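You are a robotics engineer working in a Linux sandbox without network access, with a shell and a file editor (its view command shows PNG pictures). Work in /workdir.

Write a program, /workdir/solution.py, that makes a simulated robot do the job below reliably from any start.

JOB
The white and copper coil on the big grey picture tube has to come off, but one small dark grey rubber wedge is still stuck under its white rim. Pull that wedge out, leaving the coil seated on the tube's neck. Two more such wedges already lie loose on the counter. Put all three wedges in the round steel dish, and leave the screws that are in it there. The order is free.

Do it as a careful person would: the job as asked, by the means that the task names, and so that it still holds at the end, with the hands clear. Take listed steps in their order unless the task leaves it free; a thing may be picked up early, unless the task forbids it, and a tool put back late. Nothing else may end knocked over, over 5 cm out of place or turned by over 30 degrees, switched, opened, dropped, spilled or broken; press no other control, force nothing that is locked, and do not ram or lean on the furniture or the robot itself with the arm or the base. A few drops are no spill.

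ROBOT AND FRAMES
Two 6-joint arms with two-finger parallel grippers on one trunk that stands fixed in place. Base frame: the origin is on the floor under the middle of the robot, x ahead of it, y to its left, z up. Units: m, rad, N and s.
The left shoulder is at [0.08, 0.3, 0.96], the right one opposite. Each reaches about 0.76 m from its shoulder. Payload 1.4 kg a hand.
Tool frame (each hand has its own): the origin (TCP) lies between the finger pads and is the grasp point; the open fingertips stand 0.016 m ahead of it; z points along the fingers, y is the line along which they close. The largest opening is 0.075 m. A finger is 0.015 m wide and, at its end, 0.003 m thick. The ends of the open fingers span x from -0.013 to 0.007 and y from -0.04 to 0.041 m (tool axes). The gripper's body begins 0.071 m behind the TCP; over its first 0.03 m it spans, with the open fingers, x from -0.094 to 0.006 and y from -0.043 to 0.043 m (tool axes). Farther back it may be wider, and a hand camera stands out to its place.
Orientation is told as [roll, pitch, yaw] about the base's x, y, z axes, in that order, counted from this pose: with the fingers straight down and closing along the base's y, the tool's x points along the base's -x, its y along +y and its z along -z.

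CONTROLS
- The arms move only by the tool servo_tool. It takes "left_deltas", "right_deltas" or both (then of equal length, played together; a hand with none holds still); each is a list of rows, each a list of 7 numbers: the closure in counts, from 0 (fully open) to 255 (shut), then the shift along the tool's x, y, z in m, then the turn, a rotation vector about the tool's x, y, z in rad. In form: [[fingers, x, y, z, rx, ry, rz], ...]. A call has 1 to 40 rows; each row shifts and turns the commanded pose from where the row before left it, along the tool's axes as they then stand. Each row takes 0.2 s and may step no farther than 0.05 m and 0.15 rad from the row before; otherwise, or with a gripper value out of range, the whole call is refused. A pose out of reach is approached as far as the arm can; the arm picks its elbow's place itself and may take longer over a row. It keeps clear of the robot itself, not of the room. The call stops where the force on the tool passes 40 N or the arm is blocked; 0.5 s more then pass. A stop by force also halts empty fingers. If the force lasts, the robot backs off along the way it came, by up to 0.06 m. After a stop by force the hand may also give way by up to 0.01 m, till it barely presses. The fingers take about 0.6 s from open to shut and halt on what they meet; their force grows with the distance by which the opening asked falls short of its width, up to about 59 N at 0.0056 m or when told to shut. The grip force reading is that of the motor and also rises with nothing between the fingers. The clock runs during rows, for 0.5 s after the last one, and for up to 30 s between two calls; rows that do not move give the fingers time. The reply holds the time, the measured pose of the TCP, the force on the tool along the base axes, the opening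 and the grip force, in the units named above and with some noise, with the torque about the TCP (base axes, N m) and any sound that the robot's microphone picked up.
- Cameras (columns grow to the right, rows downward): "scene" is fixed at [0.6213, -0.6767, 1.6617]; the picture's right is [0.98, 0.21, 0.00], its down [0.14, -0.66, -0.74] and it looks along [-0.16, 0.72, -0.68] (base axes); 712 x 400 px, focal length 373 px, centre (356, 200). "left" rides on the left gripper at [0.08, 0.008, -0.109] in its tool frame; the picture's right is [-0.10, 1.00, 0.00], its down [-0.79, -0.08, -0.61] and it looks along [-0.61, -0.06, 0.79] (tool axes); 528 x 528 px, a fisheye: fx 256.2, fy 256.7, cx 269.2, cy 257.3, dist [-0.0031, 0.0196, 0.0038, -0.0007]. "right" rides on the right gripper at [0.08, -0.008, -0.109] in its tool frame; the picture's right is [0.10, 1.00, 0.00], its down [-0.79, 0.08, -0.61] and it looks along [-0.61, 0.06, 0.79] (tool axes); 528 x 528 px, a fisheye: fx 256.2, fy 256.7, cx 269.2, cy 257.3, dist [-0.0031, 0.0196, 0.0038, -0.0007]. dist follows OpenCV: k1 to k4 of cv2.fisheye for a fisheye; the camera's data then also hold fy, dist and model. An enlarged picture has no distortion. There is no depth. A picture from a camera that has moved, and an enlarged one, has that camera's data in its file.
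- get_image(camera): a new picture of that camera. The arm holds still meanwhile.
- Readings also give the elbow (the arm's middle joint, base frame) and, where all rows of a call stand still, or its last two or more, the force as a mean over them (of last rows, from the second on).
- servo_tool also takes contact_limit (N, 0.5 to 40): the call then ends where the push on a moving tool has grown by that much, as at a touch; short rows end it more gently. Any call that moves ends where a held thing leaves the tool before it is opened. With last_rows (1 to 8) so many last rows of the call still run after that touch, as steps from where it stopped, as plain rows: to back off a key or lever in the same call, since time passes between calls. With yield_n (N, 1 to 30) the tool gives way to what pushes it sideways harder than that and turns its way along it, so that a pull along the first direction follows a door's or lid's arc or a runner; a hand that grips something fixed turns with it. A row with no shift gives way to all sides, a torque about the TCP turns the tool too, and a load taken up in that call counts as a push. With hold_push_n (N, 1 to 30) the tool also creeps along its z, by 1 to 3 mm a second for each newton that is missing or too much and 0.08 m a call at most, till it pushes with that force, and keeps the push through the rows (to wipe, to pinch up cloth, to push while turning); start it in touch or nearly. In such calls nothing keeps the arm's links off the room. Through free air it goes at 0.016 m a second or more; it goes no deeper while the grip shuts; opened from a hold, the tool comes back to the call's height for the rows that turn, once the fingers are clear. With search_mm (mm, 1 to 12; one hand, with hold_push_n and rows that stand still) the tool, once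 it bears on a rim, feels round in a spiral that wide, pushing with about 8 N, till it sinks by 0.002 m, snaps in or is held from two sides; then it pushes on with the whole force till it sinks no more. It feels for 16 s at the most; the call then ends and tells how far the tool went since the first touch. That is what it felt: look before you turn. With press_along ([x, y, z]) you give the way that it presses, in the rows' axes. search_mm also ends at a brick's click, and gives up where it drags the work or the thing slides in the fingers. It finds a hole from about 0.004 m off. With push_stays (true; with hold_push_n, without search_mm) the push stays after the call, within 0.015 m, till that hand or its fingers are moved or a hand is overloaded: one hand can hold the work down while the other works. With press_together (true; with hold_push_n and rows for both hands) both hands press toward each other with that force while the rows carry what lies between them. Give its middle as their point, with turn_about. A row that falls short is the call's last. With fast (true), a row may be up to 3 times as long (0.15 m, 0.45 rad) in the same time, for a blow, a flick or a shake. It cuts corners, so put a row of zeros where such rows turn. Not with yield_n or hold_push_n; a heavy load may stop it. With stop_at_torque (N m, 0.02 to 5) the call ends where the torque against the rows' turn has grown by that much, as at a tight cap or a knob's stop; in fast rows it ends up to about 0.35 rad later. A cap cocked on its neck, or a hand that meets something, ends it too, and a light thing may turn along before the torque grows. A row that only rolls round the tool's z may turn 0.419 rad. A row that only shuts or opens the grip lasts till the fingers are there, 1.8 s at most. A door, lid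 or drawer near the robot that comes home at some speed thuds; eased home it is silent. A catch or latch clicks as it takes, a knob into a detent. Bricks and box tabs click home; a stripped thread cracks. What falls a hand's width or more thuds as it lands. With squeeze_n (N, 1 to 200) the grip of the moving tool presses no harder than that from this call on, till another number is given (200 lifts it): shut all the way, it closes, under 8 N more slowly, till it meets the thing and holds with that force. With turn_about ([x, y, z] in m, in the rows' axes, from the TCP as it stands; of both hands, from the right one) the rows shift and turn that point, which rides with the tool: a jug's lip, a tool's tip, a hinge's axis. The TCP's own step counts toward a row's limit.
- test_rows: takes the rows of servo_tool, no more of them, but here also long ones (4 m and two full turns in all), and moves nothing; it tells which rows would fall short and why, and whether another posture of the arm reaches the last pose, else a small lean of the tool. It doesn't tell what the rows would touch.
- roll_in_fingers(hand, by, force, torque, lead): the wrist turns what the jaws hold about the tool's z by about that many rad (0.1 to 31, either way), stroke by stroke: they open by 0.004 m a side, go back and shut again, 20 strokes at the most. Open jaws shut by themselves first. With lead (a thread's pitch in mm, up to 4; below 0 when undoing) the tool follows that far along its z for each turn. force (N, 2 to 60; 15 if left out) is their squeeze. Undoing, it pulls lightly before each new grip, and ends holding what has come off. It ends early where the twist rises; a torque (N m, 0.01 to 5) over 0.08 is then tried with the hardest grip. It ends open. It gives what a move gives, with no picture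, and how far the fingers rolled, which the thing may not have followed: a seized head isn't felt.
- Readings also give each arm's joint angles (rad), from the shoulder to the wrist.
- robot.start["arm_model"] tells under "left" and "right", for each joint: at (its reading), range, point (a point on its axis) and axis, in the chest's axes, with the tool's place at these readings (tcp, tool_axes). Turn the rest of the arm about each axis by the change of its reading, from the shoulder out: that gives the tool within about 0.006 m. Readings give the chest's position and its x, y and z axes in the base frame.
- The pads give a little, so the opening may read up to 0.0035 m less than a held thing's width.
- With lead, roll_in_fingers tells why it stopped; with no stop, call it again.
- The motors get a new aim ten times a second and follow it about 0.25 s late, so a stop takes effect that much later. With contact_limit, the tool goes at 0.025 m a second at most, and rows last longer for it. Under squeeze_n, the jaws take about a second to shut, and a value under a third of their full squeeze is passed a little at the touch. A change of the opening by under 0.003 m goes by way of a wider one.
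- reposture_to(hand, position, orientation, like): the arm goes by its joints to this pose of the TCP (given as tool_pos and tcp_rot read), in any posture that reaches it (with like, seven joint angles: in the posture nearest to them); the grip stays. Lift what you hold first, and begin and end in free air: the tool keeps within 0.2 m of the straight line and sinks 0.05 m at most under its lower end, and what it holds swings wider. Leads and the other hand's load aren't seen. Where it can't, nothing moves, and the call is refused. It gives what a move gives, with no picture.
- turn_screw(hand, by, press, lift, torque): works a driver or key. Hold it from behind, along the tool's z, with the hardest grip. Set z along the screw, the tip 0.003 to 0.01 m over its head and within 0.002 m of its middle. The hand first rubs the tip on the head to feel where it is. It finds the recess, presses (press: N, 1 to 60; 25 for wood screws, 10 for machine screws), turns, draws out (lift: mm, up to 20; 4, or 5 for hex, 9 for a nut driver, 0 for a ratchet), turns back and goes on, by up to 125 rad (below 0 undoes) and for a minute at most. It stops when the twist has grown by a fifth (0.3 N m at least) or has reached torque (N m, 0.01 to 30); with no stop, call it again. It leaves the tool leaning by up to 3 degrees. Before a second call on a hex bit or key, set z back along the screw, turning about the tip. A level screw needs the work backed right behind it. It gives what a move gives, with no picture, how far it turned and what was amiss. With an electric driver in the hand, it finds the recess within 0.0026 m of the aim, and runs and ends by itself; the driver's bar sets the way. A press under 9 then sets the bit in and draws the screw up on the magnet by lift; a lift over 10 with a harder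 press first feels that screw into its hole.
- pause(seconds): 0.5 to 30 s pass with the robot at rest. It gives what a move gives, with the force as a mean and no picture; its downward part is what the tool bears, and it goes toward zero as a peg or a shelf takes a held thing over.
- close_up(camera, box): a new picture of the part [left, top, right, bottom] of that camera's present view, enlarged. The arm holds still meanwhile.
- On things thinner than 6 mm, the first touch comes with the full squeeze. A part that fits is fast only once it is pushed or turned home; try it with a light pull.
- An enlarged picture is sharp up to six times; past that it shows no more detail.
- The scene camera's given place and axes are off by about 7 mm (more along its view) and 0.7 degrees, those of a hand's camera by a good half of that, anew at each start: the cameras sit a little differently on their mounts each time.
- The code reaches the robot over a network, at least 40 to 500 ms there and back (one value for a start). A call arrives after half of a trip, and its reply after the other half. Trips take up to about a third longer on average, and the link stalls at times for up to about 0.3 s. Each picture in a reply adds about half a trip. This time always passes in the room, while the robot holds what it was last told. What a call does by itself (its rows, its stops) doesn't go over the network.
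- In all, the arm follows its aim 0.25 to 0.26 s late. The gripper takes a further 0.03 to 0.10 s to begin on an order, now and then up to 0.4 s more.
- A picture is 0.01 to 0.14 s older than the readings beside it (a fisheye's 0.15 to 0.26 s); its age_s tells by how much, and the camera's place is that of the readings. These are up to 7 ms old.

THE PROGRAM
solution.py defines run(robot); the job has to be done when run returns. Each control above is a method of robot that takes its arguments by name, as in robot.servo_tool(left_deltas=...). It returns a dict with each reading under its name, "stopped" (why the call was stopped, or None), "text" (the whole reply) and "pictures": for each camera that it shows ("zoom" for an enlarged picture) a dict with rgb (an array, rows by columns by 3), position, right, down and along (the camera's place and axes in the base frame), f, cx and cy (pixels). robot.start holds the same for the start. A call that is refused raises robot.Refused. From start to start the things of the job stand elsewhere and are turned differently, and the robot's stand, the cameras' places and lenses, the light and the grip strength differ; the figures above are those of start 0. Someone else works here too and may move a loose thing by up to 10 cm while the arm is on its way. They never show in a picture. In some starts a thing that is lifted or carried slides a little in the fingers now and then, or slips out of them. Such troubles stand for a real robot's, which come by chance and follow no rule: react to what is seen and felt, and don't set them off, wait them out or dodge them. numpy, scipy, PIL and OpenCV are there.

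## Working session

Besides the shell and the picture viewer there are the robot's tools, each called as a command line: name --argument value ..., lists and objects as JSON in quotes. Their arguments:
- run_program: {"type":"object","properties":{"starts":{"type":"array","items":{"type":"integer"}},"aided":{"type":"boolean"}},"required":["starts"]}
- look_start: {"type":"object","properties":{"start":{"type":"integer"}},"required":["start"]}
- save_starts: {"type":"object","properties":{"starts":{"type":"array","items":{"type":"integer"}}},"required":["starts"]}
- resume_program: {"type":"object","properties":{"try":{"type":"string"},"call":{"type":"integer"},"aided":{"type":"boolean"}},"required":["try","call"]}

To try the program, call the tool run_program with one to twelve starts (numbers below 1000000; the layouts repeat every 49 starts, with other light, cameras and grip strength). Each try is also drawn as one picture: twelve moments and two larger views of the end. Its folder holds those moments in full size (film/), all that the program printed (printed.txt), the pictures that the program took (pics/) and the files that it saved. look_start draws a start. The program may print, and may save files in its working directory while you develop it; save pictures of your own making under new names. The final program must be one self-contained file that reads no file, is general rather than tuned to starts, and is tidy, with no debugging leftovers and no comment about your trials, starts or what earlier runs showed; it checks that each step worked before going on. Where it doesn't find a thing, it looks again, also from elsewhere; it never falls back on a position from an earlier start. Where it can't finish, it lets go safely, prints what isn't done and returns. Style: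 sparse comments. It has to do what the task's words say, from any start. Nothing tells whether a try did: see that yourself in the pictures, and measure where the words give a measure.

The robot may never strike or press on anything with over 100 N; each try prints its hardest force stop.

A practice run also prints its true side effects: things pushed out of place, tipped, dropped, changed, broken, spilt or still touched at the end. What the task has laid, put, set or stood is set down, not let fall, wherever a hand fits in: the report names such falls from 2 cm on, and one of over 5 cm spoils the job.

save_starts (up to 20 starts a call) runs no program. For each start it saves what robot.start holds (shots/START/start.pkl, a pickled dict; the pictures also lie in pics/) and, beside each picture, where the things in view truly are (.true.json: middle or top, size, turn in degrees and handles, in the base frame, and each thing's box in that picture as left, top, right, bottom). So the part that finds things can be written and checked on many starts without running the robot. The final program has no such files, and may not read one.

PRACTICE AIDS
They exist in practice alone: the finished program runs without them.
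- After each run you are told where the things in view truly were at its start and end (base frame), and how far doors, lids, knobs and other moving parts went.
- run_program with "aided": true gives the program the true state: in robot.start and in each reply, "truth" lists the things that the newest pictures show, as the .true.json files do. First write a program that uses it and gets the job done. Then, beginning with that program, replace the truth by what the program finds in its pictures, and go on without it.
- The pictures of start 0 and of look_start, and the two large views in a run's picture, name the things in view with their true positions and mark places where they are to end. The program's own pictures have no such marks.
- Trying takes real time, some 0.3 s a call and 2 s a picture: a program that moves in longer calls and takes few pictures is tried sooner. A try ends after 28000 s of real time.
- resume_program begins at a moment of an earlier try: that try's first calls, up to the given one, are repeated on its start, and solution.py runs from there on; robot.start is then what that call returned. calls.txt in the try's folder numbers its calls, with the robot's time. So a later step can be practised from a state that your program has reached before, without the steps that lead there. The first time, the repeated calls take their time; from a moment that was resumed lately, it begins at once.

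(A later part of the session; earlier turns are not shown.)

View /workdir/runs/031_start194/film.png

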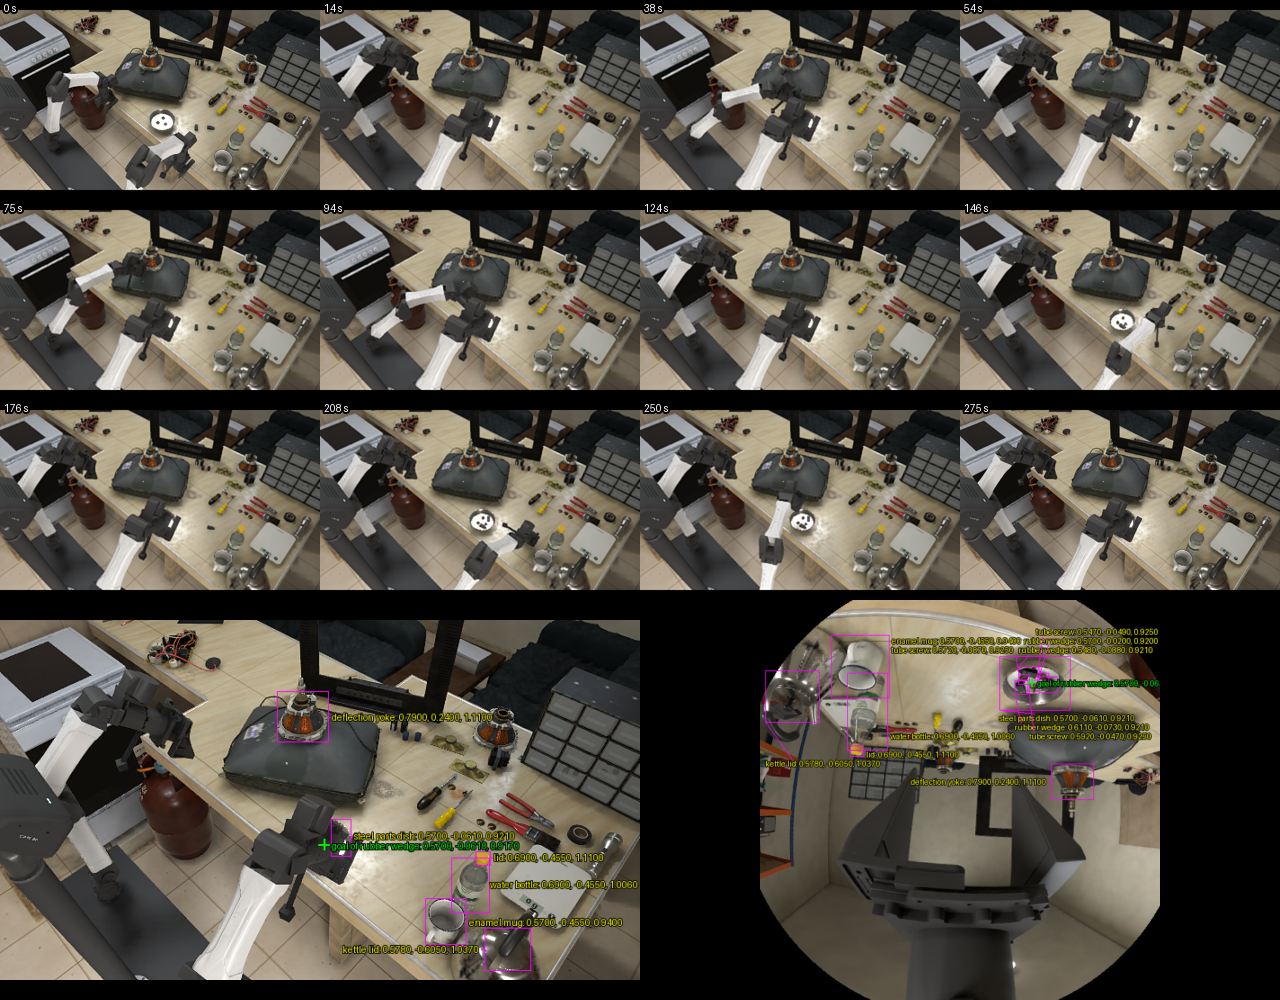

